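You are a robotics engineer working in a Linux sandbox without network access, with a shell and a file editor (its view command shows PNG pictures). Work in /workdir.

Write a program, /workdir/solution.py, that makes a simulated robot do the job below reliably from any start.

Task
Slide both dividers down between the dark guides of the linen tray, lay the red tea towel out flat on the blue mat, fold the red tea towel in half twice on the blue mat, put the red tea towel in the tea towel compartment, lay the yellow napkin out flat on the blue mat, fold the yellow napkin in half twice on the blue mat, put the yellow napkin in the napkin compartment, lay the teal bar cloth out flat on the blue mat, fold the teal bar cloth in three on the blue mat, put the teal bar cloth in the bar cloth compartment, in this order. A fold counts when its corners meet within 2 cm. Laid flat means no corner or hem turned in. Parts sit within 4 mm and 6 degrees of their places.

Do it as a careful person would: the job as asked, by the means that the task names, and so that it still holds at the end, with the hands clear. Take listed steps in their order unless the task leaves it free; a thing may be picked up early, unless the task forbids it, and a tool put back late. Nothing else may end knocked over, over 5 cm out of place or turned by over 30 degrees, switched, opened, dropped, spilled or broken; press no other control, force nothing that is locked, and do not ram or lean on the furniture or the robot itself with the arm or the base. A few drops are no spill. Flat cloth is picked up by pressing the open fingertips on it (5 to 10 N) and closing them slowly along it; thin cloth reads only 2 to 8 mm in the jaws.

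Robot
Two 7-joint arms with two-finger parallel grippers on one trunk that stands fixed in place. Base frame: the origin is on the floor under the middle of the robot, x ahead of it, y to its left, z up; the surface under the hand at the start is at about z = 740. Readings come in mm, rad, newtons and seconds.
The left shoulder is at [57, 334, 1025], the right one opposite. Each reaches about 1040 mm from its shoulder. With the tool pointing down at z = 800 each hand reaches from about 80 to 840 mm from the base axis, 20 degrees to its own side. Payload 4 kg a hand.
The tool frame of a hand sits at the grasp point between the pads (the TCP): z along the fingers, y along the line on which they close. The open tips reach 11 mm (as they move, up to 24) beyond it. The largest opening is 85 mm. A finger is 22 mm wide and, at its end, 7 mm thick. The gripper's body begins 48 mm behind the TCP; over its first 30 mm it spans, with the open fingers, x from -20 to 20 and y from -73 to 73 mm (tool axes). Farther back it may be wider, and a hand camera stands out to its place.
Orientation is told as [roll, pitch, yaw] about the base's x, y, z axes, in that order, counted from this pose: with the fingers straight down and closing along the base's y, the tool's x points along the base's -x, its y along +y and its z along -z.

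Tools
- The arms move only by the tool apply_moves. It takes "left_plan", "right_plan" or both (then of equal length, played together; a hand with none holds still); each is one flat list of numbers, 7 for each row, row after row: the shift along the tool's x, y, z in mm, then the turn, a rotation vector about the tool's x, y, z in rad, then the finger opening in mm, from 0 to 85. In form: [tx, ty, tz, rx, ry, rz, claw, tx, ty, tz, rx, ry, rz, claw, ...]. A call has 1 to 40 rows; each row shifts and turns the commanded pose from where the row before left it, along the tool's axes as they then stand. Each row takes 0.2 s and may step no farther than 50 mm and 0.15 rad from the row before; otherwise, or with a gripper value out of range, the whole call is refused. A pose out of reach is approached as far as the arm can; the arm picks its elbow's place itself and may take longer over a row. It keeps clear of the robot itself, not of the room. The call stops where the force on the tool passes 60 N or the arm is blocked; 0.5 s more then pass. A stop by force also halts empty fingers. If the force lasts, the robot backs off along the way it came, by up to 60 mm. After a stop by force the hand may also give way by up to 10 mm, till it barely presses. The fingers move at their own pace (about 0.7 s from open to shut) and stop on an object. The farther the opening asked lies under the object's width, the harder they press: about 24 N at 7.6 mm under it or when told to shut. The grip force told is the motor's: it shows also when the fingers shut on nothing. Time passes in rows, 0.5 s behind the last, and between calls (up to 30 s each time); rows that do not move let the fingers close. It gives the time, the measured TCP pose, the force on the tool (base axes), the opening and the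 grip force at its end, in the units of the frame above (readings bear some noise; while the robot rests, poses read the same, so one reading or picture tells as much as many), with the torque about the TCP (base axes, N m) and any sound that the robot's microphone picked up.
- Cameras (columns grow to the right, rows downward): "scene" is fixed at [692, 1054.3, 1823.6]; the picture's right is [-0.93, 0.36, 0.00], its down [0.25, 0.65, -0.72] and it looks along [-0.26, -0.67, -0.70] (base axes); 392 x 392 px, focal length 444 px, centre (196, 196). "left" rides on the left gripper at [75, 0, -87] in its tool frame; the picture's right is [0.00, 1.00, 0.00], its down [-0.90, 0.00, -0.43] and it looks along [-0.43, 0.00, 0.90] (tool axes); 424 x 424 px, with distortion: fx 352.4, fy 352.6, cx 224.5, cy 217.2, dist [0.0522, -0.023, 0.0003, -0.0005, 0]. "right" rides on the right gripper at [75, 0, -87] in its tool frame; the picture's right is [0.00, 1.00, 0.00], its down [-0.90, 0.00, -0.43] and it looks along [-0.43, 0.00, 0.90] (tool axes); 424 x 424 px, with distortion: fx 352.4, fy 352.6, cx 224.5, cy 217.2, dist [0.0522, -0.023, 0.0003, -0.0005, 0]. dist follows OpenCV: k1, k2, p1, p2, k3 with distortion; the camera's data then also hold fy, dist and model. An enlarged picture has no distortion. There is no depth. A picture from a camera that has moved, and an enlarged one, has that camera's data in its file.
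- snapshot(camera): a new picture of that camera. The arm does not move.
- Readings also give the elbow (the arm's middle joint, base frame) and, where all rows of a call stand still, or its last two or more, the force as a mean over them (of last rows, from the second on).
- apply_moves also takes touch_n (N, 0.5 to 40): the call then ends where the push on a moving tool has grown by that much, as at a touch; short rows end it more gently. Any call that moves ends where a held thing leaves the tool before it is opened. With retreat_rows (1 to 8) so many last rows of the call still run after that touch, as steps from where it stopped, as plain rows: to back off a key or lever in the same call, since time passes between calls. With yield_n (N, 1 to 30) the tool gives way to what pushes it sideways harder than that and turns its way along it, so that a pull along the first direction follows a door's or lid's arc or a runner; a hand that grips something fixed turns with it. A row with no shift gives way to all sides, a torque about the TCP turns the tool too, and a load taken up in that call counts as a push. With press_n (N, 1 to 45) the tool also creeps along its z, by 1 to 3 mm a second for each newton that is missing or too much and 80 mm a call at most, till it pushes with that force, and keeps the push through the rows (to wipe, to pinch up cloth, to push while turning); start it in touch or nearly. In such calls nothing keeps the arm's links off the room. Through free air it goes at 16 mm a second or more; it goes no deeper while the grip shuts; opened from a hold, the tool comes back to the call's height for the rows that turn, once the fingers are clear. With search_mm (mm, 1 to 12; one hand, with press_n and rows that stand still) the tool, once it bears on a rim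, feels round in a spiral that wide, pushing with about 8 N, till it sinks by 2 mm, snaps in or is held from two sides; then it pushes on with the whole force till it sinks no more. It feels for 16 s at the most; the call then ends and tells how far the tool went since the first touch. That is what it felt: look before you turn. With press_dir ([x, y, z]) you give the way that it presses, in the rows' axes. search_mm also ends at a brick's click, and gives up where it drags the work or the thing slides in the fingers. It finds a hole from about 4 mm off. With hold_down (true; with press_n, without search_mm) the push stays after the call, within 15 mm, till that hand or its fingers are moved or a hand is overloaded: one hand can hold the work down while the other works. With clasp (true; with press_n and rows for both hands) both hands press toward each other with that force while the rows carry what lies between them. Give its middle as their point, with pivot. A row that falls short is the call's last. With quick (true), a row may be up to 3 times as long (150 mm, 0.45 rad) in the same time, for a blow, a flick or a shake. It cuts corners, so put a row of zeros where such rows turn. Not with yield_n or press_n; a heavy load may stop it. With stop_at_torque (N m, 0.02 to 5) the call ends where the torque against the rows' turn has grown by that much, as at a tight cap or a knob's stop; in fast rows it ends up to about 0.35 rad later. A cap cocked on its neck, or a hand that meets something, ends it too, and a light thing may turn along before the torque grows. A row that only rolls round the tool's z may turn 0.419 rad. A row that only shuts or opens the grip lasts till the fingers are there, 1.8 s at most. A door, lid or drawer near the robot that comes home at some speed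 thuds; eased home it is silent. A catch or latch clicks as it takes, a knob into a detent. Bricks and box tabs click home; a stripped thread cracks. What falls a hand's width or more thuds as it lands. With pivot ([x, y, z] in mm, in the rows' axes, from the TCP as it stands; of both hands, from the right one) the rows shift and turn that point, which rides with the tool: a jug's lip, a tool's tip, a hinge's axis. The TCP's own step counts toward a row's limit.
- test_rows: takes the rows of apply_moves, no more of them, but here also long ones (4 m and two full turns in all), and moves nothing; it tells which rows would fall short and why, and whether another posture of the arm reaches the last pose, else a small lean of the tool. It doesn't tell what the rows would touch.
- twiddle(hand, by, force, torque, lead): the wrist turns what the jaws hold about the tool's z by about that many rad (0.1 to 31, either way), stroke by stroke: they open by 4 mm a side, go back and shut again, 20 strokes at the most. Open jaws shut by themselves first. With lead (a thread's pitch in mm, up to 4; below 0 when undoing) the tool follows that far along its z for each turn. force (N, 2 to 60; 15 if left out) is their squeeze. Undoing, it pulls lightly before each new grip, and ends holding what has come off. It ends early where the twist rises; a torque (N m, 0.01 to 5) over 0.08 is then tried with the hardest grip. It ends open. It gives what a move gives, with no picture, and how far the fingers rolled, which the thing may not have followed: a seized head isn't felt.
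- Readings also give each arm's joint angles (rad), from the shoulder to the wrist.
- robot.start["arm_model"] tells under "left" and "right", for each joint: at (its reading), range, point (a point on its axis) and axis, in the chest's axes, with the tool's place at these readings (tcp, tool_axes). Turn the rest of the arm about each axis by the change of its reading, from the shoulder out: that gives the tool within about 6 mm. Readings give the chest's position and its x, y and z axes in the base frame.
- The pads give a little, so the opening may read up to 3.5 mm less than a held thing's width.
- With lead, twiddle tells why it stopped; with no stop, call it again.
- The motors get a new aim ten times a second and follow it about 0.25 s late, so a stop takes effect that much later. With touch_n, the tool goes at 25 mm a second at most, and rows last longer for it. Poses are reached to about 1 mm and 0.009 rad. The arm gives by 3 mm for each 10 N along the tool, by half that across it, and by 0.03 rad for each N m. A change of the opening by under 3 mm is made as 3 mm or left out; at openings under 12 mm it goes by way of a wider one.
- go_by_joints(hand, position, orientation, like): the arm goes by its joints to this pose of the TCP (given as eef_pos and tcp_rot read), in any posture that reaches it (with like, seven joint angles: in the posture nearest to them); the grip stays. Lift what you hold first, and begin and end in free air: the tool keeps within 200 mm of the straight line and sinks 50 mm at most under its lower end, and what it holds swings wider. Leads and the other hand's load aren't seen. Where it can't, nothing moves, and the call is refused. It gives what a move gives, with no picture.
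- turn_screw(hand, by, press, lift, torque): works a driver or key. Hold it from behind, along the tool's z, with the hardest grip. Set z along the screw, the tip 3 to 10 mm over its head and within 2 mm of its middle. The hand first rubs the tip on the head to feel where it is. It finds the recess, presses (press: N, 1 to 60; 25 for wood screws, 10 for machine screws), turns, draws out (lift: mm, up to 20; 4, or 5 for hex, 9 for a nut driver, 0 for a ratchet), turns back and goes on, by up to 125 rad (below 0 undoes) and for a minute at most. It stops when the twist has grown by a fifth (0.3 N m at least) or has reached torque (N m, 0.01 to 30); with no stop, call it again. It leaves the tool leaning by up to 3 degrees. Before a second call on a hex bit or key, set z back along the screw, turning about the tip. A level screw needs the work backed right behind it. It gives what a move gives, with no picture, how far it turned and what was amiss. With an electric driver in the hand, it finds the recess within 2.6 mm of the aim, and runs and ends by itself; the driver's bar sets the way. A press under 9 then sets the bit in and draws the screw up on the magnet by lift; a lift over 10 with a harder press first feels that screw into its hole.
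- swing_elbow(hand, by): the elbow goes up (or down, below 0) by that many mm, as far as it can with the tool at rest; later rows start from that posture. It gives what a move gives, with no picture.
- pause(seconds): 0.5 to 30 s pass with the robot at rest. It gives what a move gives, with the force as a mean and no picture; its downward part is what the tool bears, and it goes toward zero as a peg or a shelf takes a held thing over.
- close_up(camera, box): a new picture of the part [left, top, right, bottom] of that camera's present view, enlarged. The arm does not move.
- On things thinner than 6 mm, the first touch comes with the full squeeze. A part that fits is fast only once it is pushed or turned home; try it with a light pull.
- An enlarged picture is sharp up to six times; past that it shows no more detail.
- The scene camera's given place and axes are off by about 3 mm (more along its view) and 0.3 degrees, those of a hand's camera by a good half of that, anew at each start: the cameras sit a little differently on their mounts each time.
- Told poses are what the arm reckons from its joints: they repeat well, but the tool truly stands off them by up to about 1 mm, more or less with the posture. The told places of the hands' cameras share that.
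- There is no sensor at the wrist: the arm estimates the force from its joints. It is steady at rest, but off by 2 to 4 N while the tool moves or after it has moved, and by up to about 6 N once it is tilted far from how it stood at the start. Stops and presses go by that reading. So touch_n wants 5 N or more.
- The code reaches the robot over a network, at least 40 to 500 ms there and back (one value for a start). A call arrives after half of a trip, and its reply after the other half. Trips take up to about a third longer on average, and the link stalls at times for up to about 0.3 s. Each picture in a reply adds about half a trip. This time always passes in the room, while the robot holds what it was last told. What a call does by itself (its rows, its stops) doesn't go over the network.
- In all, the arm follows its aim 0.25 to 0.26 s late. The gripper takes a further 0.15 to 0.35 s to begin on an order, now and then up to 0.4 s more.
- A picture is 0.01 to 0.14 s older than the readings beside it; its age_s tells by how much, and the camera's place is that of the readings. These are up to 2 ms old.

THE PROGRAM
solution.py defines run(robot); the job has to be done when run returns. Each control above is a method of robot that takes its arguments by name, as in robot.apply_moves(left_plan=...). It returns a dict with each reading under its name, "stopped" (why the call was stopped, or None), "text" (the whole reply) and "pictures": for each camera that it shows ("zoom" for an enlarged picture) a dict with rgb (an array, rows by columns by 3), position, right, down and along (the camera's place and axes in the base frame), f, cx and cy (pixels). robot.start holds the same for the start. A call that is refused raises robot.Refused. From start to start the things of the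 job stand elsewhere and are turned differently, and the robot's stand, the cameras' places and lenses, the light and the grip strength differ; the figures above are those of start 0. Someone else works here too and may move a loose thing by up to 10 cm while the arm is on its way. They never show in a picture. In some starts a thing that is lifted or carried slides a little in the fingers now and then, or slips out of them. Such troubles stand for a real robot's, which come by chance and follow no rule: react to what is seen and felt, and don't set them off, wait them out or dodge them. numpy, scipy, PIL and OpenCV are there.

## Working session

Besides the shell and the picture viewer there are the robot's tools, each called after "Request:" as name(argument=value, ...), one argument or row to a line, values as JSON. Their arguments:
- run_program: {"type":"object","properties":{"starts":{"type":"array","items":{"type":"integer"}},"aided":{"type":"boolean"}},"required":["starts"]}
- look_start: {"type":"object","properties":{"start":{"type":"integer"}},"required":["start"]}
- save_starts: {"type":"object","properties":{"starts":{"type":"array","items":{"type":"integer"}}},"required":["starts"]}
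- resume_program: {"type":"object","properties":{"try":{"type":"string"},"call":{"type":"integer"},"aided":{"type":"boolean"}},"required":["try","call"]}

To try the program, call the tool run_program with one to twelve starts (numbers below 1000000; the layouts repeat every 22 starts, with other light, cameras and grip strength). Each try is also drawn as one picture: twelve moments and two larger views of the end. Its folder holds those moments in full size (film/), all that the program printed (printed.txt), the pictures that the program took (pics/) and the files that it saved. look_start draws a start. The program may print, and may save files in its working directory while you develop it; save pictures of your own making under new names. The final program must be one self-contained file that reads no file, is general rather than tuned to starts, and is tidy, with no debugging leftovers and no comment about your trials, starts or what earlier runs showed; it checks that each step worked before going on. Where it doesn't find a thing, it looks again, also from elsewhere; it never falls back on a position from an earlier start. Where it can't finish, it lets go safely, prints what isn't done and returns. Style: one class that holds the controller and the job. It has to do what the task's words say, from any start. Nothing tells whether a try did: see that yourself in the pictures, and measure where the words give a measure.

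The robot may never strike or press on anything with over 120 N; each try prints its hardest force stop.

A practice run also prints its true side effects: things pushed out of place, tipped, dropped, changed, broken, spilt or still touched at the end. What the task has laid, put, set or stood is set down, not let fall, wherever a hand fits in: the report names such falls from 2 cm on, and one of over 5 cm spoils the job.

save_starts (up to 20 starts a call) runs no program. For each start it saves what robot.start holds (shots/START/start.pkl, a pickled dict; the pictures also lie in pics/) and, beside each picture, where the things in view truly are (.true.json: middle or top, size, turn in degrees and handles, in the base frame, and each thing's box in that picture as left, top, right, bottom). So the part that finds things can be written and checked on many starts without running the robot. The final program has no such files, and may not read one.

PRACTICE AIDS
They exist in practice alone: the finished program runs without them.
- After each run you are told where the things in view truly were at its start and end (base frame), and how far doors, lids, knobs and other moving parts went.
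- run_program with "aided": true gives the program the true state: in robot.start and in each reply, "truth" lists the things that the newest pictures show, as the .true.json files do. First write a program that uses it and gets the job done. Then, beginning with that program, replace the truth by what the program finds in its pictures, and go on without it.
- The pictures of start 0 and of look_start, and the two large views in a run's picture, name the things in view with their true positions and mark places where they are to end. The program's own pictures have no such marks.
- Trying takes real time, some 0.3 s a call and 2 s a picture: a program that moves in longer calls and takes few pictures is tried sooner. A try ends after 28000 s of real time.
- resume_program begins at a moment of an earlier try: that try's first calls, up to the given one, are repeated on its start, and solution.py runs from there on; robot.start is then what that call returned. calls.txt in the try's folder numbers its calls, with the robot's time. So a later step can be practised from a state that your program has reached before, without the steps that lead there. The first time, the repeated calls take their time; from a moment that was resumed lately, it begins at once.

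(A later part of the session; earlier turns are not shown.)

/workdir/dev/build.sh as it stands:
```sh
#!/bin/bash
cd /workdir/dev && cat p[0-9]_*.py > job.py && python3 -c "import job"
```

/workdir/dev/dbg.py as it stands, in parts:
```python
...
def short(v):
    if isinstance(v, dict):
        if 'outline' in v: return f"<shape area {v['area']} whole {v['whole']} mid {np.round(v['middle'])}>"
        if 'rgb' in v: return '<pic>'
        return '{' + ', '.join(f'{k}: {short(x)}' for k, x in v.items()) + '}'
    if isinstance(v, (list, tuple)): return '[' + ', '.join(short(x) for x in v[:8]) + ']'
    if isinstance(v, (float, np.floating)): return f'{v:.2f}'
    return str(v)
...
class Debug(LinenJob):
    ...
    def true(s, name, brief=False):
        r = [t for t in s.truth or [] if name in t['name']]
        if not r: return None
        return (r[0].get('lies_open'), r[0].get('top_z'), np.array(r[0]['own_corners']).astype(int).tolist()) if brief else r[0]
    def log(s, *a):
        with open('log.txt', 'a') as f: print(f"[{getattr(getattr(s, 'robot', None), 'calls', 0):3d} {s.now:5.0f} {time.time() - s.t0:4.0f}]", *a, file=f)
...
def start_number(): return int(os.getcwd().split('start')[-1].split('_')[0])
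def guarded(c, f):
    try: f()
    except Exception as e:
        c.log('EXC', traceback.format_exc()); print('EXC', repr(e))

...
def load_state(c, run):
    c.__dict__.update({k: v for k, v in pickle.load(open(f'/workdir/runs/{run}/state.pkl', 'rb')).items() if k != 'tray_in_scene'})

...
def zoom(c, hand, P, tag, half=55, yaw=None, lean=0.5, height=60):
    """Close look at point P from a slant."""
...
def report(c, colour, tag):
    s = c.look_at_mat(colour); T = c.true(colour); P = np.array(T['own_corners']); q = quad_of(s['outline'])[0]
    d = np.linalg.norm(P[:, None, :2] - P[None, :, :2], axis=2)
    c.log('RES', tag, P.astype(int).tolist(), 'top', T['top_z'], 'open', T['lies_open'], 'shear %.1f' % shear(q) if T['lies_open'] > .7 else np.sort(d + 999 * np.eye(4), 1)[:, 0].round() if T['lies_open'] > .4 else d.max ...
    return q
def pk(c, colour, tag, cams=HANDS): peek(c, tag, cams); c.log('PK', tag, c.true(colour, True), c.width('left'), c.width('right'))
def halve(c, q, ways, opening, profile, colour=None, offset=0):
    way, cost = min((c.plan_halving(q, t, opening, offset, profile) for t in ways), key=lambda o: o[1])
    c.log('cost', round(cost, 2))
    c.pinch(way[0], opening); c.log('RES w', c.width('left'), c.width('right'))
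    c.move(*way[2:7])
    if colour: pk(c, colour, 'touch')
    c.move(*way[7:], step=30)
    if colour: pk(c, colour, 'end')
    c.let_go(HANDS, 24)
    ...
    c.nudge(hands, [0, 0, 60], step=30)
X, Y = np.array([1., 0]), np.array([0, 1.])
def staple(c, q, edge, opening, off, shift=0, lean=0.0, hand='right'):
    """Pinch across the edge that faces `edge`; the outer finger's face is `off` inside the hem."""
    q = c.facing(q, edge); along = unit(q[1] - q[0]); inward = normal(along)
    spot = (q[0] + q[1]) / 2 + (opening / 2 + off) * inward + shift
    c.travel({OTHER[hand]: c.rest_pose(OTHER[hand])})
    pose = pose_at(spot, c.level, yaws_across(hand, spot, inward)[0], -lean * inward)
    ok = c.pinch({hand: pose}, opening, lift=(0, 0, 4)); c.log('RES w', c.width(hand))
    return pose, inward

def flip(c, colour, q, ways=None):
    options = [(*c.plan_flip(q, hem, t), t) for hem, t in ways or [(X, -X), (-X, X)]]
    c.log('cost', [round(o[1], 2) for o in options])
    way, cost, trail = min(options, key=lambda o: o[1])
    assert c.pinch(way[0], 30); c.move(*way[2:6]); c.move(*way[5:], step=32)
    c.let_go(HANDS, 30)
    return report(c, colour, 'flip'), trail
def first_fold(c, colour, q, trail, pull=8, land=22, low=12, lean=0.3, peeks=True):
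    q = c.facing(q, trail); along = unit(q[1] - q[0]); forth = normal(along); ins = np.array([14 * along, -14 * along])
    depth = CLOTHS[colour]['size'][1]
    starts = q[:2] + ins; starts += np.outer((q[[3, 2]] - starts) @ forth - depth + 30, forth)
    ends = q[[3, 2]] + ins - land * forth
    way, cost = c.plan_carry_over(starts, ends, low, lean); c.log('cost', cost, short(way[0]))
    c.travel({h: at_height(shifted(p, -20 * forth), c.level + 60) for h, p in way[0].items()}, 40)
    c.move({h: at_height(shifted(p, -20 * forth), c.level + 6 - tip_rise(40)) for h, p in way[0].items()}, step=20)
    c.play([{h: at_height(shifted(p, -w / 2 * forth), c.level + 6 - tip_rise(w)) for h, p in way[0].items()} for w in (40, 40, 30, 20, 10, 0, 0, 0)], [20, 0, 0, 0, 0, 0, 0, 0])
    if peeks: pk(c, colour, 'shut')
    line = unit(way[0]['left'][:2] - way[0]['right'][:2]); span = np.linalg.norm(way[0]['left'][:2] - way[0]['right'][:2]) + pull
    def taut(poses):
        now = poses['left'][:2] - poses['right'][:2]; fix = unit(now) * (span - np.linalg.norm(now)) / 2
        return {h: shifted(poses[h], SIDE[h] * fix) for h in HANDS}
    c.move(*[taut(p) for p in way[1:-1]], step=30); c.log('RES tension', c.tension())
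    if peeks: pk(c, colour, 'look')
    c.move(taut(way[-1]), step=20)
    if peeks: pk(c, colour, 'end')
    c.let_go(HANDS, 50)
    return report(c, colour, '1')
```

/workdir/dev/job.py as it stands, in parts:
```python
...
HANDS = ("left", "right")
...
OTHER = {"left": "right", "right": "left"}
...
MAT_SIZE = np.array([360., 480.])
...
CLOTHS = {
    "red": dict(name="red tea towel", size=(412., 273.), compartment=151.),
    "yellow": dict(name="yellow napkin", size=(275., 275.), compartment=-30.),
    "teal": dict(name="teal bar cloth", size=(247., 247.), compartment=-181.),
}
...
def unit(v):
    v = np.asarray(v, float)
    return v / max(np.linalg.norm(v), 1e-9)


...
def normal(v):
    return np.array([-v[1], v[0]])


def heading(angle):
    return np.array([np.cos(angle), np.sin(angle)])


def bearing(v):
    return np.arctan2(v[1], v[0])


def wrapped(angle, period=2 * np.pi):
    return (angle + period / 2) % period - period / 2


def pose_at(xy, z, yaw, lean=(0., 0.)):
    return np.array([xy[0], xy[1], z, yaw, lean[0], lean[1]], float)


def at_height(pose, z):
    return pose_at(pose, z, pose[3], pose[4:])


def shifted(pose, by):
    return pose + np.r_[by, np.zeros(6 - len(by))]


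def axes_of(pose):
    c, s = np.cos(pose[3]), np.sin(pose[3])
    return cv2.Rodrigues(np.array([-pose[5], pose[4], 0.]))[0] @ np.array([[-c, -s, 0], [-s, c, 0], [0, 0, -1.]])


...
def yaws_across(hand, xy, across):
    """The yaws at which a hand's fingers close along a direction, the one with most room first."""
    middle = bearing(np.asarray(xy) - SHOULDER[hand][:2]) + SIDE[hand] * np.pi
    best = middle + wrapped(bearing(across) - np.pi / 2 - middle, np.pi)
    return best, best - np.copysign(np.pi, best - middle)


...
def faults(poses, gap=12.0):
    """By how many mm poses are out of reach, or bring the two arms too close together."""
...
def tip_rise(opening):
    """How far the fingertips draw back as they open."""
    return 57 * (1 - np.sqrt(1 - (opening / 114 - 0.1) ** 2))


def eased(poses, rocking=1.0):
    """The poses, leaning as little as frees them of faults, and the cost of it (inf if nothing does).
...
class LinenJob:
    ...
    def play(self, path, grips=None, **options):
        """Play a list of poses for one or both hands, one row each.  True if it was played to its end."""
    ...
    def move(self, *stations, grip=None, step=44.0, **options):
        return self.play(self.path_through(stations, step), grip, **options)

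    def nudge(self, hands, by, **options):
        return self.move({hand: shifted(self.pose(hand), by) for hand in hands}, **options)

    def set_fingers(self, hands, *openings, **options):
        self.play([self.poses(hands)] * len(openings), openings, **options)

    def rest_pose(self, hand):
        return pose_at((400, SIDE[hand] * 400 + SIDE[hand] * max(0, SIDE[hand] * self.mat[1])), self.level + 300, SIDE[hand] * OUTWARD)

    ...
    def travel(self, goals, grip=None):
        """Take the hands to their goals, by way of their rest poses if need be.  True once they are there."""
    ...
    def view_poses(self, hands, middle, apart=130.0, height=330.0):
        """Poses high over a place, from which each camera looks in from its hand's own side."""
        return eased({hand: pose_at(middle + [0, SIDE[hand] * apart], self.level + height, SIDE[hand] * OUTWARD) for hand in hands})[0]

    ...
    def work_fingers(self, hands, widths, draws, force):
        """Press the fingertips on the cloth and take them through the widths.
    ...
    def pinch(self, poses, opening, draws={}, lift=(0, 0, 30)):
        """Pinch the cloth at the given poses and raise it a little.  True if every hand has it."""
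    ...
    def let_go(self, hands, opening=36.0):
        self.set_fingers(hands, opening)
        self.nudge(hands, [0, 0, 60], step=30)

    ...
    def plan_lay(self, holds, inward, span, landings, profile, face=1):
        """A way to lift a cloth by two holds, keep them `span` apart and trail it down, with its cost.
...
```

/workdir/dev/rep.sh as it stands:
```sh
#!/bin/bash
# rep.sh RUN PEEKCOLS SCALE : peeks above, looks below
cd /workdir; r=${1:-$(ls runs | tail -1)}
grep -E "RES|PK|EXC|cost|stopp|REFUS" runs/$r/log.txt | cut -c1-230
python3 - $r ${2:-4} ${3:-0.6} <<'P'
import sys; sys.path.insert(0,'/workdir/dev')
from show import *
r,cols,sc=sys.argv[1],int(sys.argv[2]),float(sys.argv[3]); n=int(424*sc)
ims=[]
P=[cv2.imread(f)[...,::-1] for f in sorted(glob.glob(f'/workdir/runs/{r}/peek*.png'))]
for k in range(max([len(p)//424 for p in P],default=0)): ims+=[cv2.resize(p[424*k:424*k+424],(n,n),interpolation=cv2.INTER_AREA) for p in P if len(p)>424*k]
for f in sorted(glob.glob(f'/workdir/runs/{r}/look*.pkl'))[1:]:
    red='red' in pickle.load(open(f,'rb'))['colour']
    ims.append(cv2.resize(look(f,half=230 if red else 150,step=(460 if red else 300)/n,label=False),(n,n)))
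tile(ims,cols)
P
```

```bash
cd /workdir
cat > dev/p5_fold.py <<'E'
    # ------------------------------------------------------------------ folding

    @staticmethod
    def facing(quad, way):
        """A figure's corners, beginning with the two of the side that lies farthest along a way."""
        return np.roll(quad, -np.argmax((quad + np.roll(quad, -1, 0)) @ way), 0)

    def plan_halving(self, quad, trail, opening):
        """A way to lift a cloth by the line halfway along `trail` and lay it down doubled, with its cost."""
        quad = self.facing(quad, trail)
        middles = (quad[[0, 1]] + quad[[3, 2]]) / 2
        along = unit(middles[1] - middles[0])
        spots = middles + [13 * along, -13 * along]
        depth, width = np.linalg.norm(quad[0] + quad[1] - quad[2] - quad[3]) / 4, np.linalg.norm(middles[1] - middles[0])
        hang = depth - opening / 2 + 4
        middle = self.mat + [30 + depth / 2 - MAT_SIZE[0] / 2, np.clip(30 - self.mat[1], 0, MAT_SIZE[1] / 2 - width / 2 - 10)]
        profile = [(hang + 45, hang + 35, 0), (hang / 2 + 25, hang / 2 + 15, 0.2), (0, 10, 0.4)]
        return self.plan_lay([(spot, normal(along)) for spot in spots], -trail, width - 27, [(trail, middle + (depth / 2 - 22) * trail, 0)], profile)

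    def scoop_pose(self, hand, spot, out, lean, opening, height=1.5):
        """The pose that puts the tip of the lower finger at a spot, with the wrist leaning toward `out`."""
        pose = pose_at(spot, self.level + height, yaws_across(hand, spot, out)[0], lean * out)
        upward = np.r_[-np.cos(lean) * out, np.sin(lean)]
        return shifted(pose, opening / 2 * upward + [0, 0, 7 * np.sin(lean)] + tip_rise(opening) * axes_of(pose)[:, 2])
E
dev/build.sh
python3 - <<'E'
s=open('/workdir/dev/dbg.py').read()
s=s[:s.index('def halve(')]+'''X, Y = np.array([1., 0]), np.array([0, 1.])
def halve(c, q, colour, trail, opening=56):
    way, cost = c.plan_halving(q, trail, opening); c.log('cost', round(cost, 2))
    assert c.pinch(way[0], opening); c.log('RES w', c.width('left'), c.width('right'))
    c.move(*way[2:6]); c.move(*way[5:], step=30)
    c.let_go(HANDS, 24)
    return report(c, colour, '1')
def scoop(c, colour, hand, edge, out, lean=1.0, opening=40, depth=22, shut=60, back=24, away=0.4):
    other = OTHER[hand]; spot = edge - back * out
    arch = pose_at(spot, c.level, yaws_across(other, spot, normal(out))[0], -away * out)
    up = lambda z: at_height(arch, c.level + z + 11 * np.sin(away) - tip_rise(85))
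    P = lambda d, z=1.5, w=opening: c.scoop_pose(hand, edge - d * out, out, lean, w, z)
    c.log('faults', faults({hand: P(depth), other: up(5)}))
    c.travel({hand: P(-40, 50), other: up(60)}, 85); c.set_fingers([hand], opening)
    c.move({other: up(30), hand: P(-25, 12)}); c.move({other: up(10)}, step=5, touch_n=7)
    c.work_fingers([other], [85] * 5 + [*np.arange(80, shut, -5), shut, shut, shut], {}, 10)
    c.move({hand: P(-10)}, step=15)
    pk(c, colour, 'arch')
    c.move({hand: P(depth)}, step=10)
    pk(c, colour, 'in')
    c.work_fingers([other], [shut] * 2 + [*np.arange(shut + 6, 80, 6), 80, 80], {}, 6)
    c.play([{hand: P(depth, 2.5, w)} for w in (opening, opening, 0.75 * opening, opening / 2, opening / 4, 0, 0, 0)], 0)
    c.nudge([other], [*(-15 * out), 50])
    pk(c, colour, 'shut')
    c.move({other: pose_at(c.pose(other)[:2] - 120 * out, c.level + 160, c.pose(other)[3], -away * out)})
    c.move({other: c.rest_pose(other)})
def second_fold(c, colour, q, depth=22, land=20, low=18, **kw):
    q = c.facing(q, Y); out = -normal(unit(q[1] - q[0])); edge = (q[0] + q[1]) / 2; far = (q[2] + q[3]) / 2; h = 'left'
    scoop(c, colour, h, edge, out, depth=depth, **kw)
    p0 = c.pose(h); start = p0[:2]; back = unit(edge - far); end = far + land * back; half = np.linalg.norm(end - start) / 2
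    lean0 = np.linalg.norm(p0[4:])
    keys = [(0.08, 0.3 * half + 10, 0.75 * lean0), (0.3, 0.76 * half + low / 2, 0.3 * lean0), (0.6, 0.76 * half + low / 2, 0), (0.85, 0.4 * half + low, -0.3), (1, low, -0.4)]
    way = [eased({h: pose_at(start + s * (end - start), c.level + z, p0[3], l * back)})[0] for s, z, l in keys]
    c.log('RES end', short(way[-1]))
    c.move(*way[:3], step=30); pk(c, colour, 'top', ['left', 'scene'])
    c.move(*way[3:], step=25); pk(c, colour, 'end', ['left', 'scene'])
    c.let_go([h], 50)
    return report(c, colour, '2')
'''
open('/workdir/dev/dbg.py','w').write(s)
E
cat > solution.py <<'E'
import sys; sys.path.insert(0, '/workdir/dev')
from dbg import *
def run(robot):
    n = start_number(); c = Debug(robot)
    colour = ('red', 'yellow')[n % 2]
    def go():
        load_state(c, f'022_start{n}')
        q = report(c, colour, 'flat')
        q = halve(c, q, colour, X)
        q = second_fold(c, colour, q)
    guarded(c, go)
E
```

```text
(no output)
```

Request:
resume_program(
  try="022_start8",
  call=47,
  aided=true,
)

```text
start 8: the program ran to its end; ended at 179 s after 44 calls; force stops 0; side effects: none; picture: runs/040_start8/film.png
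truly, at the start (base frame, mm): bamboo divider middle [677.0, -122.0, 766.0], turned -85.0 degrees; bamboo divider middle [727.0, -117.0, 766.0], turned -85.0 degrees; red tea towel middle [688.0, 349.0, 758.0], its own corners [[763.0, 408.0, 741.0], [805.0, 365.0, 745.0], [734.0, 302.0, 754.0], [554.0, 365.0, 741.0]], 25% lying open; blue mat top [440.0, -40.0, 742.0], turned -90.0 degrees; tea towel compartment top [676.0, -460.0, 748.0], turned -90.0 degrees; yellow napkin middle [404.0, 351.0, 757.0], its own corners [[381.0, 439.0, 741.0], [351.0, 309.0, 742.0], [431.0, 243.0, 742.0], [447.0, 455.0, 742.0]], 33% lying open; napkin compartment top [495.0, -460.0, 748.0], turned -90.0 degrees; teal bar cloth middle [732.0, 127.0, 763.0], its own corners [[790.0, 148.0, 743.0], [723.0, 70.0, 743.0], [797.0, 123.0, 754.0], [692.0, 239.0, 746.0]], 26% lying open; bar cloth compartment top [344.0, -460.0, 748.0], turned -90.0 degrees; bamboo linen tray middle [525.0, -460.0, 764.0], turned -90.0 degrees
truly, at the end (base frame, mm): bamboo divider middle [677.0, -122.0, 766.0], turned -85.0 degrees; bamboo divider middle [727.0, -117.0, 766.0], turned -85.0 degrees; red tea towel middle [357.0, -122.0, 748.0], its own corners [[298.0, -219.0, 769.0], [313.0, -218.0, 765.0], [295.0, -219.0, 743.0], [299.0, -204.0, 744.0]], 25% lying open; blue mat top [440.0, -40.0, 742.0], turned -90.0 degrees; tea towel compartment top [676.0, -460.0, 748.0], turned -90.0 degrees; yellow napkin middle [404.0, 351.0, 757.0], its own corners [[381.0, 439.0, 741.0], [351.0, 309.0, 742.0], [430.0, 243.0, 741.0], [446.0, 455.0, 742.0]], 33% lying open; napkin compartment top [495.0, -460.0, 748.0], turned -90.0 degrees; teal bar cloth middle [732.0, 127.0, 763.0], its own corners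 [[790.0, 148.0, 743.0], [723.0, 70.0, 743.0], [797.0, 123.0, 754.0], [692.0, 239.0, 746.0]], 26% lying open; bar cloth compartment top [344.0, -460.0, 748.0], turned -90.0 degrees; divider rest middle [702.0, -120.0, 750.0], turned -85.0 degrees
```

```bash
cd /workdir; dev/rep.sh "" 5 0.6; r=$(ls runs | tail -1); grep -E "reach|faults|clear" runs/$r/log.txt | cut -c1-400
```

```text
[  3   111    3] RES flat [[318, 161, 744], [576, 169, 747], [592, -243, 743], [318, -236, 743]] top 754.0 open 0.98 shear -0.6
[  3   111    3] cost 0.0
[  8   127   46] RES w 8.9 3.3
[ 15   136   76] RES 1 [[278, 184, 745], [299, 191, 743], [302, -224, 744], [305, -208, 744]] top 762.0 open 0.5 [22. 22. 16. 16.]
[ 23   152   99] PK arch (0.48, 770.0, [[296, 190, 743], [312, 198, 743], [297, -213, 744], [300, -197, 744]]) 39.6 60.1
[ 26   154  105] PK in (0.48, 773.0, [[302, 197, 743], [330, 188, 743], [297, -213, 744], [300, -197, 744]]) 39.6 60.1
[ 31   159  123] PK shut (0.49, 767.0, [[291, 191, 743], [324, 191, 743], [297, -213, 744], [300, -197, 744]]) 2.3 80.5
[ 33   166  145] RES end {left: [ 357.42 -200.25  760.      3.17   -0.01   -0.35]}
[ 36   169  158] PK top (0.28, 910.0, [[287, -55, 898], [357, -18, 868], [297, -213, 744], [300, -197, 744]]) 2.3 80.5
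[ 39   172  169] PK end (0.25, 779.0, [[294, -216, 769], [348, -163, 768], [295, -219, 743], [299, -204, 744]]) 2.3 80.5
[ 44   178  181] RES 2 [[298, -219, 769], [313, -218, 765], [295, -219, 743], [299, -204, 744]] top 772.0 open 0.25 20.0
[ 15   136   76] faults [ 0.    0.    0.    0.    0.    0.   25.45]
```

View /workdir/dev/v.png

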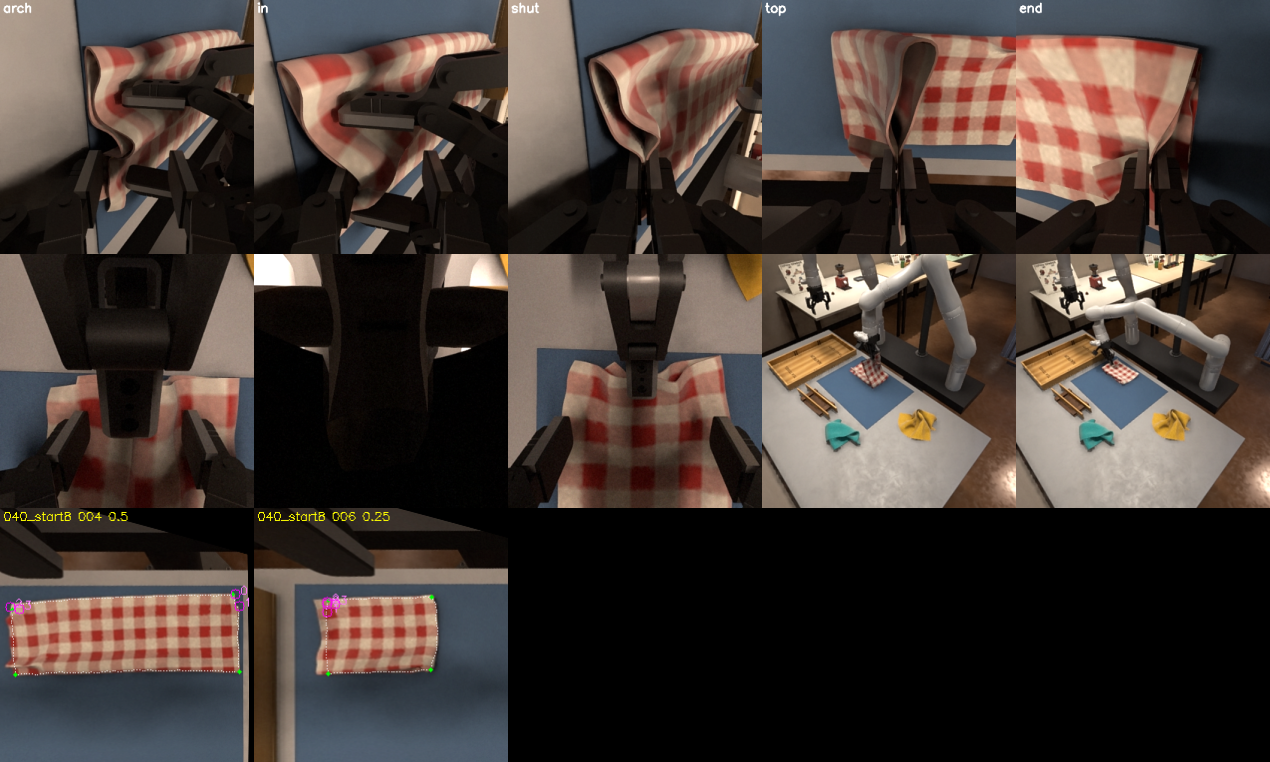

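```bash
cd /workdir
python3 - <<'E'
s=open('/workdir/dev/dbg.py').read()
s=s.replace("yaws_across(other, spot, normal(out))[0], -away * out)","max(yaws_across(other, spot, normal(out)), key=lambda y: heading(y) @ out), -away * out)")
s=s.replace("shut=60, back=24, away=0.4):","shut=60, back=24, away=0.4, slide=0):")
s=s.replace("""    c.travel({hand: P(-40, 50), other: up(60)}, 85); c.set_fingers([hand], opening)
    c.move({other: up(30), hand: P(-25, 12)}); c.move({other: up(10)}, step=5, touch_n=7)
    c.work_fingers([other], [85] * 5 + [*np.arange(80, shut, -5), shut, shut, shut], {}, 10)
""","""    c.travel({hand: P(-20, 70), other: up(70)}, 85); c.set_fingers([hand], opening)
    c.move({other: up(40)}); c.move({other: up(10)}, step=5, touch_n=7)
    c.work_fingers([other], [85] * 5 + [*np.arange(80, shut, -5), shut, shut, shut], {}, 10)
    if slide:
        c.nudge([other], -slide * out, step=10, press_n=5); edge = edge - slide * out
    c.move({hand: P(-14, 12)})
""")
s+='''def carry(c, colour, q, lean=0.8, depth=22, low=15, **kw):
    q = c.facing(q, -Y); out = -normal(unit(q[1] - q[0])); edge = (q[0] + q[1]) / 2; far = (q[2] + q[3]) / 2; h = 'right'
    L = np.linalg.norm(edge - far); hang = L - depth
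    slide = max(0, 125 - (edge[1] - (c.mat[1] - 272))); c.log('RES slide', slide, L)
    scoop(c, colour, h, edge, out, lean=lean, opening=44, depth=depth, slide=slide, **kw)
    p0 = c.pose(h); goal = c.mat + [85 + CLOTHS[colour]['compartment'], -420]; floor = c.level + 6
    yaw = p0[3] + wrapped(bearing(-Y) - bearing(out)); spine = goal + Y * min(120, L / 2 + 40)
    st = [(pose_at(p0[:2] - 0.2 * hang * out, c.level + 0.5 * hang, p0[3], 0.5 * out), 1), (pose_at(p0[:2] - 0.6 * hang * out, c.level + hang + 70, p0[3]), 1),
          (pose_at(spine - 5 * Y, floor + hang + 60, yaw), 1), (pose_at(spine - 12 * Y, floor + hang + 12, yaw), 1),
          (pose_at(spine - (hang / 2 + 10) * Y, floor + hang / 2 + 15, yaw, -0.3 * Y), 1), (pose_at(spine - (hang - 3) * Y, floor + low, yaw, -0.45 * Y), 1)]
    way = [eased({h: p}, r)[0] for p, r in st]; c.log('RES way', [short(w) for w in way[2:]])
    c.move(*way[:3], step=30); pk(c, colour, 'hang', [h, 'scene'])
    c.move(*way[3:], step=25); pk(c, colour, 'end', [h, 'scene'])
    c.let_go([h], 40)
    c.travel(c.view_poses([h], goal, 30, 200), 85); pk(c, colour, 'view', [h])
    P = np.array(c.true(colour)['own_corners']); c.log('RES put', np.linalg.norm(P[:, None, :2] - P[None, :, :2], axis=2).max(), np.linalg.norm(P[:, None] - P[None], axis=2).max())
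'''
open('/workdir/dev/dbg.py','w').write(s)
E
cat > solution.py <<'E'
import sys; sys.path.insert(0, '/workdir/dev')
from dbg import *
def run(robot):
    n = start_number(); c = Debug(robot)
    colour = ('red', 'yellow')[n % 2]
    def go():
        load_state(c, f'022_start{n}')
        q = report(c, colour, '2')
        P = np.array(c.true(colour)['own_corners'])
        zoom(c, 'right', P.mean(0) + [40, 0, 0], '2', 90, lean=0.8, height=110)
        carry(c, colour, q)
    guarded(c, go)
E
```

```text
(no output)
```

Request:
resume_program(
  try="040_start8",
  call=91,
  aided=true,
)

```text
start 8: the program ran to its end; ended at 224 s after 35 calls; force stops 0; side effects: none; picture: runs/041_start8/film.png
truly, at the start (base frame, mm): bamboo divider middle [677.0, -122.0, 766.0], turned -85.0 degrees; bamboo divider middle [727.0, -117.0, 766.0], turned -85.0 degrees; red tea towel middle [688.0, 349.0, 758.0], its own corners [[763.0, 408.0, 741.0], [805.0, 365.0, 745.0], [734.0, 302.0, 754.0], [554.0, 365.0, 741.0]], 25% lying open; blue mat top [440.0, -40.0, 742.0], turned -90.0 degrees; tea towel compartment top [676.0, -460.0, 748.0], turned -90.0 degrees; yellow napkin middle [404.0, 351.0, 757.0], its own corners [[381.0, 439.0, 741.0], [351.0, 309.0, 742.0], [431.0, 243.0, 742.0], [447.0, 455.0, 742.0]], 33% lying open; napkin compartment top [495.0, -460.0, 748.0], turned -90.0 degrees; teal bar cloth middle [732.0, 127.0, 763.0], its own corners [[790.0, 148.0, 743.0], [723.0, 70.0, 743.0], [797.0, 123.0, 754.0], [692.0, 239.0, 746.0]], 26% lying open; bar cloth compartment top [344.0, -460.0, 748.0], turned -90.0 degrees; bamboo linen tray middle [525.0, -460.0, 764.0], turned -90.0 degrees
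truly, at the end (base frame, mm): bamboo divider middle [677.0, -122.0, 766.0], turned -85.0 degrees; bamboo divider middle [727.0, -117.0, 766.0], turned -85.0 degrees; red tea towel middle [684.0, -428.0, 758.0], its own corners [[638.0, -525.0, 749.0], [629.0, -534.0, 769.0], [670.0, -448.0, 749.0], [652.0, -506.0, 750.0]], 26% lying open; blue mat top [440.0, -40.0, 742.0], turned -90.0 degrees; tea towel compartment top [676.0, -460.0, 748.0], turned -90.0 degrees; yellow napkin middle [404.0, 351.0, 757.0], its own corners [[381.0, 439.0, 741.0], [351.0, 309.0, 742.0], [430.0, 243.0, 741.0], [446.0, 455.0, 742.0]], 33% lying open; napkin compartment top [495.0, -460.0, 748.0], turned -90.0 degrees; teal bar cloth middle [732.0, 127.0, 763.0], its own corners [[790.0, 148.0, 743.0], [723.0, 70.0, 743.0], [797.0, 123.0, 754.0], [692.0, 239.0, 746.0]], 26% lying open; bar cloth compartment top [344.0, -460.0, 748.0], turned -90.0 degrees; bamboo linen tray middle [525.0, -460.0, 764.0], turned -90.0 degrees; divider rest middle [702.0, -120.0, 750.0], turned -85.0 degrees
```

```bash
cd /workdir; dev/rep.sh "" 5 0.6; r=$(ls runs | tail -1); grep -E "reach|faults|clear" runs/$r/log.txt | cut -c1-400
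```

```text
[  3   179    2] RES 2 [[298, -219, 769], [313, -218, 765], [295, -219, 743], [299, -204, 744]] top 772.0 open 0.25 20.0
[  5   182    5] RES slide 32.73451467497097 199.2680960594477
[ 15   196   37] PK arch (0.22, 775.0, [[313, -205, 754], [327, -194, 766], [314, -199, 744], [318, -183, 745]]) 59.7 44.6
[ 18   198   45] PK in (0.21, 780.0, [[324, -199, 748], [333, -187, 767], [323, -185, 748], [318, -174, 743]]) 59.7 44.9
[ 23   204   69] PK shut (0.23, 772.0, [[326, -191, 743], [312, -187, 757], [322, -190, 743], [313, -171, 744]]) 79.9 3.3
[ 25   209   83] RES way ['{right: [ 677.06 -344.98  985.27   -3.14    0.      0.  ]}', '{right: [ 677.06 -351.98  937.27   -3.14    0.      0.  ]}', '{right: [ 677.06 -438.61  851.63   -3.14    0.     -0.3 ]}', '{right: [ 677.06 
[ 28   214  105] PK hang (0.11, 1007.0, [[657, -383, 981], [628, -346, 1005], [692, -414, 835], [653, -381, 953]]) 79.9 3.3
[ 31   218  116] PK end (0.25, 784.0, [[644, -524, 749], [630, -533, 776], [670, -448, 749], [655, -503, 749]]) 79.9 3.3
[ 35   224  124] PK view (0.26, 784.0, [[638, -525, 749], [629, -534, 769], [670, -448, 749], [652, -506, 750]]) 85.1 85.1
[ 35   224  124] RES put 95.2732911156112 97.3498844375277
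[  5   182    5] faults [ 0.    0.    0.    0.    0.    0.   37.69]
```

View /workdir/dev/v.png

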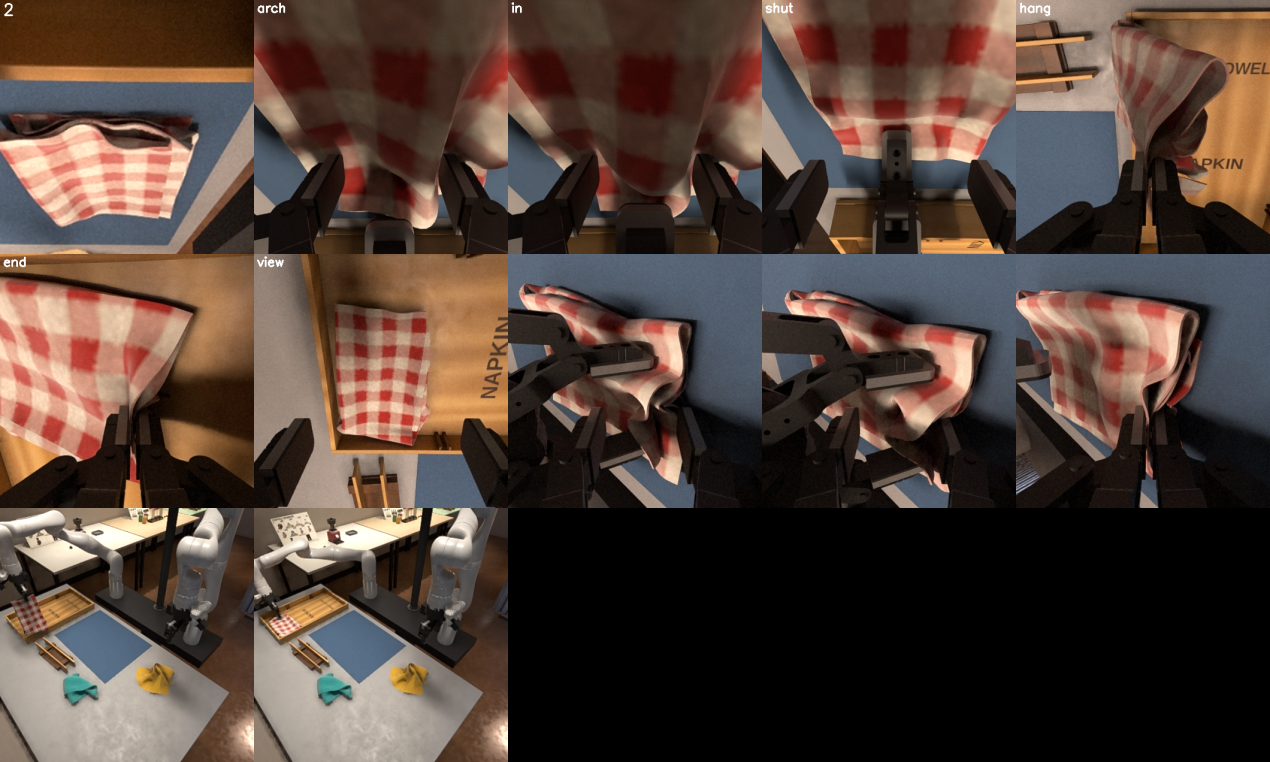

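```bash
cd /workdir; python3 - <<'E'
import cv2, numpy as np
ims=[]
for r,k,part in (('041_start8',2,1),('041_start8',3,1),('040_start8',1,0)):
    im=cv2.imread(f'runs/{r}/peek{k:02d}.png')[424*part:424*part+424]
    im=im[140:400,100:360]
    im=(255*(im/255.)**0.65).astype(np.uint8)
    ims.append(cv2.rotate(cv2.resize(im,(480,480),interpolation=cv2.INTER_CUBIC), cv2.ROTATE_90_CLOCKWISE if part else cv2.ROTATE_90_COUNTERCLOCKWISE))
cv2.imwrite('dev/v.png',np.hstack(ims))
E
sed -n 8,26p runs/041_start8/log.txt | cut -c1-250
```

```text
[  5   182    5] faults [ 0.    0.    0.    0.    0.    0.   37.69]
[  6   185    8]     . apply 13  l[ 356 -186  826] w85.1 F[-0.4  0.  -0.8] j[ 1.1  0.7  0.2  1.7 -0.8  0.6 -1.9] r[ 360 -241  848] w85.1 F[ 1.2 -0.6 -1.4] j[-1.2  1.2 -1.3  2.2  0.6  0.6 -0.4]
[  7   187    9]     . apply 1  r[ 360 -241  848] w44.6 F[ 1.4 -0.8 -1.6] j[-1.2  1.2 -1.3  2.2  0.6  0.6 -0.4]
[  8   188   10]     . apply 1  l[ 359 -187  796] w85.1 F[-0.5 -0.5  0.9] j[ 1.   0.8  0.1  1.7 -0.8  0.5 -1.8]
[  9   190   13]     . apply 7 {'touch_n': 7} l[ 358 -186  765] w85.1 F[-0.3 -0.8  0.7] j[ 1.   0.8  0.1  1.7 -0.8  0.4 -1.8]
[ 10   193   24]     . apply 12 {'press_n': 10} l[ 360 -192  767] w59.7 F[-0.8  2.7  9.8] j[ 1.   0.8  0.1  1.7 -0.9  0.4 -1.8]
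[ 11   194   29]     . apply 4 {'press_n': 5} l[ 358 -163  766] w59.7 F[ 0.3 -3.9 10.6] j[ 0.9  0.8  0.   1.8 -0.9  0.4 -1.7]
[ 12   195   32]     . apply 2  r[ 358 -201  790] w44.6 F[ 3.1 -2.7 -0.2] j[-1.   1.2 -1.1  2.3  0.7  0.4 -0.4]
[ 13   196   35]     . apply 1  r[ 358 -197  780] w44.6 F[ 0.8 -2.6 -0.2] j[-1.   1.2 -1.1  2.3  0.7  0.3 -0.4]
[ 15   196   37] PK arch (0.22, 775.0, [[313, -205, 754], [327, -194, 766], [314, -199, 744], [318, -183, 745]]) 59.7 44.6
[ 16   198   42]     . apply 4  r[ 359 -171  780] w44.9 F[  1.1 -15.    0.5] j[-0.9  1.2 -1.   2.3  0.7  0.2 -0.5]
[ 18   198   45] PK in (0.21, 780.0, [[324, -199, 748], [333, -187, 767], [323, -185, 748], [318, -174, 743]]) 59.7 44.9
[ 19   201   53]     . apply 7 {'press_n': 6} l[ 359 -154  765] w81.2 F[-1.4  6.3  6.8] j[ 0.9  0.8 -0.   1.8 -0.9  0.3 -1.6]
[ 20   203   61]     . apply 8  r[ 357 -179  769] w3.3 F[ 0.1 -0.6  4.4] j[-0.9  1.2 -1.   2.3  0.8  0.2 -0.5]
[ 21   204   67]     . apply 2  l[ 357 -141  811] w79.9 F[-0.8  0.7  0.4] j[ 0.9  0.7  0.1  1.8 -0.8  0.5 -1.7]
[ 23   204   69] PK shut (0.23, 772.0, [[326, -191, 743], [312, -187, 757], [322, -190, 743], [313, -171, 744]]) 79.9 3.3
[ 24   206   74]     . apply 4  l[356 -21 925] w79.9 F[-0.2 -0.8 -0.5] j[ 0.8  0.3  0.2  2.  -0.7  0.7 -1.7]
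[ 25   209   83]     . apply 11  l[ 401  399 1067] w79.9 F[ 0.  -1.2 -0.5] j[ 0.3  0.1  0.6  1.7 -0.1  1.4 -1.3]
[ 25   209   83] RES way ['{right: [ 677.06 -344.98  985.27   -3.14    0.      0.  ]}', '{right: [ 677.06 -351.98  937.27   -3.14    0.      0.  ]}', '{right: [ 677.06 -438.61  851.63   -3.14    0.     -0.3 ]}', '{right: [ 677.06 -514.25  763.     -3
```

View /workdir/dev/v.png

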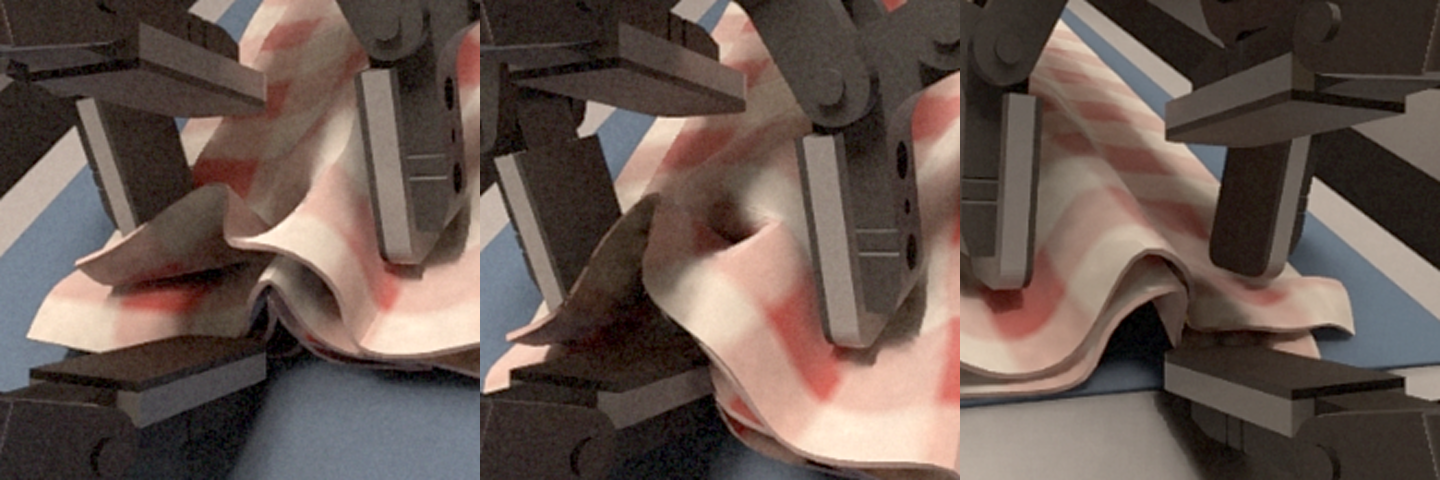

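```bash
cd /workdir
python3 - <<'E'
s=open('/workdir/dev/dbg.py').read()
s=s.replace("lean=1.0, opening=40, depth=22, shut=60, back=24, away=0.4, slide=0","lean=1.03, opening=38, depth=22, shut=63, back=26, away=0.5, slide=0")
s=s.replace("""    c.work_fingers([other], [85] * 5 + [*np.arange(80, shut, -5), shut, shut, shut], {}, 10)
    if slide:
        c.nudge([other], -slide * out, step=10, press_n=5); edge = edge - slide * out
""","""    if slide:
        c.set_fingers([other], *[85] * 5, press_n=6)
        c.nudge([other], -slide * out, step=12, press_n=6); edge = edge - slide * out
    c.work_fingers([other], [85] * 5 + [*np.arange(80, shut, -5), shut, shut, shut], {}, 10)
    edge = edge + out * ((c.pose(other)[:2] + back * out - edge) @ out); c.log('RES edge', edge)
""")
s=s.replace("c.travel({hand: P(-20, 70), other: up(70)}, 85)","c.travel({hand: P(-20, 80), other: up(70)}, 85)")
s=s.replace("""def second_fold(c, colour, q, depth=22, land=20, low=18, **kw):
    q = c.facing(q, Y); out = -normal(unit(q[1] - q[0])); edge = (q[0] + q[1]) / 2; far = (q[2] + q[3]) / 2; h = 'left'
""","""def ends_of(c, q, out, hem, at=57):
    q = c.facing(q, out); out = -normal(unit(q[1] - q[0]))
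    near, far = (q[[0, 1]], q[[3, 2]]) if (q[0] - q[1]) @ hem > 0 else (q[[1, 0]], q[[2, 3]])
    return out, near[0] + at * unit(near[1] - near[0]), far[0] + at * unit(far[1] - far[0])
def second_fold(c, colour, q, hem=-X, depth=22, land=20, low=18, **kw):
    out, edge, far = ends_of(c, q, Y, hem); h = 'left'
""")
s=s.replace("""def carry(c, colour, q, lean=0.8, depth=22, low=15, **kw):
    q = c.facing(q, -Y); out = -normal(unit(q[1] - q[0])); edge = (q[0] + q[1]) / 2; far = (q[2] + q[3]) / 2; h = 'right'
""","""def carry(c, colour, q, hem=-X, lean=1.03, depth=24, low=15, **kw):
    out, edge, far = ends_of(c, q, -Y, hem); h = 'right'
""")
s=s.replace("slide = max(0, 125 -","slide = max(0, 175 -").replace("lean=lean, opening=44, depth","lean=lean, opening=42, depth")
s=s.replace("goal = c.mat + [85 + CLOTHS[colour]['compartment'], -420]","goal = c.mat + [85 + CLOTHS[colour]['compartment'], -420] + 11 * hem")
open('/workdir/dev/dbg.py','w').write(s)
E
cat > solution.py <<'E'
import sys; sys.path.insert(0, '/workdir/dev')
from dbg import *
def run(robot):
    n = start_number(); c = Debug(robot)
    colour = ('red', 'yellow')[n % 2]
    def go():
        load_state(c, f'022_start{n}')
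        q = report(c, colour, '2')
        carry(c, colour, q)
    guarded(c, go)
E
```

```text
(no output)
```

Request:
resume_program(
  try="040_start8",
  call=91,
  aided=true,
)

```text
start 8: the program ran to its end; ended at 229 s after 34 calls; force stops 0; side effects: none; picture: runs/042_start8/film.png
truly, at the start (base frame, mm): bamboo divider middle [677.0, -122.0, 766.0], turned -85.0 degrees; bamboo divider middle [727.0, -117.0, 766.0], turned -85.0 degrees; red tea towel middle [688.0, 349.0, 758.0], its own corners [[763.0, 408.0, 741.0], [805.0, 365.0, 745.0], [734.0, 302.0, 754.0], [554.0, 365.0, 741.0]], 25% lying open; blue mat top [440.0, -40.0, 742.0], turned -90.0 degrees; tea towel compartment top [676.0, -460.0, 748.0], turned -90.0 degrees; yellow napkin middle [404.0, 351.0, 757.0], its own corners [[381.0, 439.0, 741.0], [351.0, 309.0, 742.0], [431.0, 243.0, 742.0], [447.0, 455.0, 742.0]], 33% lying open; napkin compartment top [495.0, -460.0, 748.0], turned -90.0 degrees; teal bar cloth middle [732.0, 127.0, 763.0], its own corners [[790.0, 148.0, 743.0], [723.0, 70.0, 743.0], [797.0, 123.0, 754.0], [692.0, 239.0, 746.0]], 26% lying open; bar cloth compartment top [344.0, -460.0, 748.0], turned -90.0 degrees; bamboo linen tray middle [525.0, -460.0, 764.0], turned -90.0 degrees
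truly, at the end (base frame, mm): bamboo divider middle [677.0, -122.0, 766.0], turned -85.0 degrees; bamboo divider middle [727.0, -117.0, 766.0], turned -85.0 degrees; red tea towel middle [667.0, -441.0, 756.0], its own corners [[616.0, -541.0, 768.0], [628.0, -539.0, 768.0], [626.0, -536.0, 749.0], [624.0, -529.0, 751.0]], 25% lying open; blue mat top [440.0, -40.0, 742.0], turned -90.0 degrees; tea towel compartment top [676.0, -460.0, 748.0], turned -90.0 degrees; yellow napkin middle [404.0, 351.0, 757.0], its own corners [[381.0, 439.0, 741.0], [351.0, 309.0, 742.0], [430.0, 243.0, 741.0], [446.0, 455.0, 742.0]], 33% lying open; napkin compartment top [495.0, -460.0, 748.0], turned -90.0 degrees; teal bar cloth middle [732.0, 127.0, 763.0], its own corners [[790.0, 148.0, 743.0], [723.0, 70.0, 743.0], [797.0, 123.0, 754.0], [692.0, 239.0, 746.0]], 26% lying open; bar cloth compartment top [344.0, -460.0, 748.0], turned -90.0 degrees; bamboo linen tray middle [525.0, -460.0, 764.0], turned -90.0 degrees; divider rest middle [702.0, -120.0, 750.0], turned -85.0 degrees
```

```bash
cd /workdir; dev/rep.sh "" 6 0.55; r=$(ls runs | tail -1); grep -E "reach|faults|clear" runs/$r/log.txt | cut -c1-400; sed -n 9,24p runs/$r/log.txt | grep apply | cut -c1-110
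```

```text
[  3   179    2] RES 2 [[298, -219, 769], [313, -218, 765], [295, -219, 743], [299, -204, 744]] top 772.0 open 0.25 20.0
[  3   179    2] RES slide 83.33267817288234 199.50973473029828
[ 10   199   41] RES edge [ 347.76 -147.32]
[ 14   202   50] PK arch (0.2, 786.0, [[315, -143, 767], [322, -142, 764], [316, -143, 743], [322, -128, 744]]) 66.0 42.2
[ 17   203   57] PK in (0.2, 792.0, [[310, -138, 766], [321, -139, 768], [320, -143, 746], [322, -126, 744]]) 66.0 42.2
[ 22   209   81] PK shut (0.24, 774.0, [[297, -144, 762], [309, -141, 766], [311, -140, 743], [308, -126, 745]]) 80.5 3.3
[ 24   213   96] RES way ['{right: [ 666.06 -344.98  983.51   -3.14    0.      0.  ]}', '{right: [ 666.06 -351.98  935.51   -3.14    0.      0.  ]}', '{right: [ 666.06 -437.73  850.75   -3.14    0.     -0.3 ]}', '{right: [ 666.06 
[ 27   219  116] PK hang (0.09, 1010.0, [[615, -339, 1006], [628, -337, 1008], [629, -358, 991], [623, -355, 982]]) 80.5 3.6
[ 30   222  128] PK end (0.24, 788.0, [[614, -519, 785], [627, -518, 787], [628, -530, 764], [623, -521, 757]]) 80.5 3.3
[ 34   228  137] PK view (0.25, 774.0, [[616, -541, 768], [628, -539, 768], [626, -536, 749], [624, -529, 751]]) 85.1 84.8
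[ 34   228  137] RES put 14.422205101855956 22.293496809607955
[  3   179    2] faults [ 0.    0.    0.    0.    0.    0.   13.46]
[  5   185    6]     . apply 1  r[ 350 -250  857] w42.2 F[ 0.6 -1.1  0. ] j[-1.3  1.5 -1.4  2.2  0.6  0.8 -0.3
[  6   186    6]     . apply 1  l[ 348 -183  795] w85.1 F[-0.7  0.9  0.6] j[ 0.9  0.8 -0.   1.8 -1.   0.3 -1.5
[  7   188   10]     . apply 7 {'touch_n': 7} l[ 348 -183  765] w85.1 F[ 0.6 -0.5  1.6] j[ 0.8  0.8 -0.1  1.8 
[  8   190   15]     . apply 5 {'press_n': 6} l[ 348 -185  761] w85.1 F[0.1 0.3 3.4] j[ 0.8  0.8 -0.1  1.8 -1.
[  9   192   21]     . apply 7 {'press_n': 6} l[ 348 -115  757] w87.5 F[ 0.8 -4.7 21.5] j[ 0.4  0.9 -0.5  2.  
[ 10   199   41]     . apply 12 {'press_n': 10} l[ 349 -110  762] w66.0 F[ 0.3 -0.9 12.1] j[ 0.5  0.8 -0.5  2.
[ 11   201   46]     . apply 3  r[ 348 -170  790] w42.2 F[-1.1 -2.  -3.4] j[-1.1  1.5 -1.1  2.3  0.8  0.4 -0.4
[ 12   202   48]     . apply 1  r[ 348 -165  779] w42.2 F[-0.6 -2.7 -0.7] j[-1.1  1.5 -1.1  2.3  0.8  0.4 -0.4
[ 15   203   55]     . apply 4  r[ 348 -132  779] w42.2 F[-1.3 -3.4 -0.6] j[-1.   1.5 -1.1  2.3  0.8  0.2 -0.4
[ 18   205   64]     . apply 6 {'press_n': 6} l[ 347 -107  759] w82.5 F[ 0.1 -0.9  7. ] j[ 0.4  0.9 -0.5  2.  
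[ 19   207   72]     . apply 8  r[ 348 -144  764] w3.6 F[ 0.3 -0.7  1.6] j[-1.   1.5 -1.   2.3  0.8  0.2 -0.4]
[ 20   209   79]     . apply 2  l[346 -92 804] w80.5 F[-0.8  0.1  0. ] j[ 0.6  0.7 -0.2  2.  -1.1  0.2 -1.3]
```

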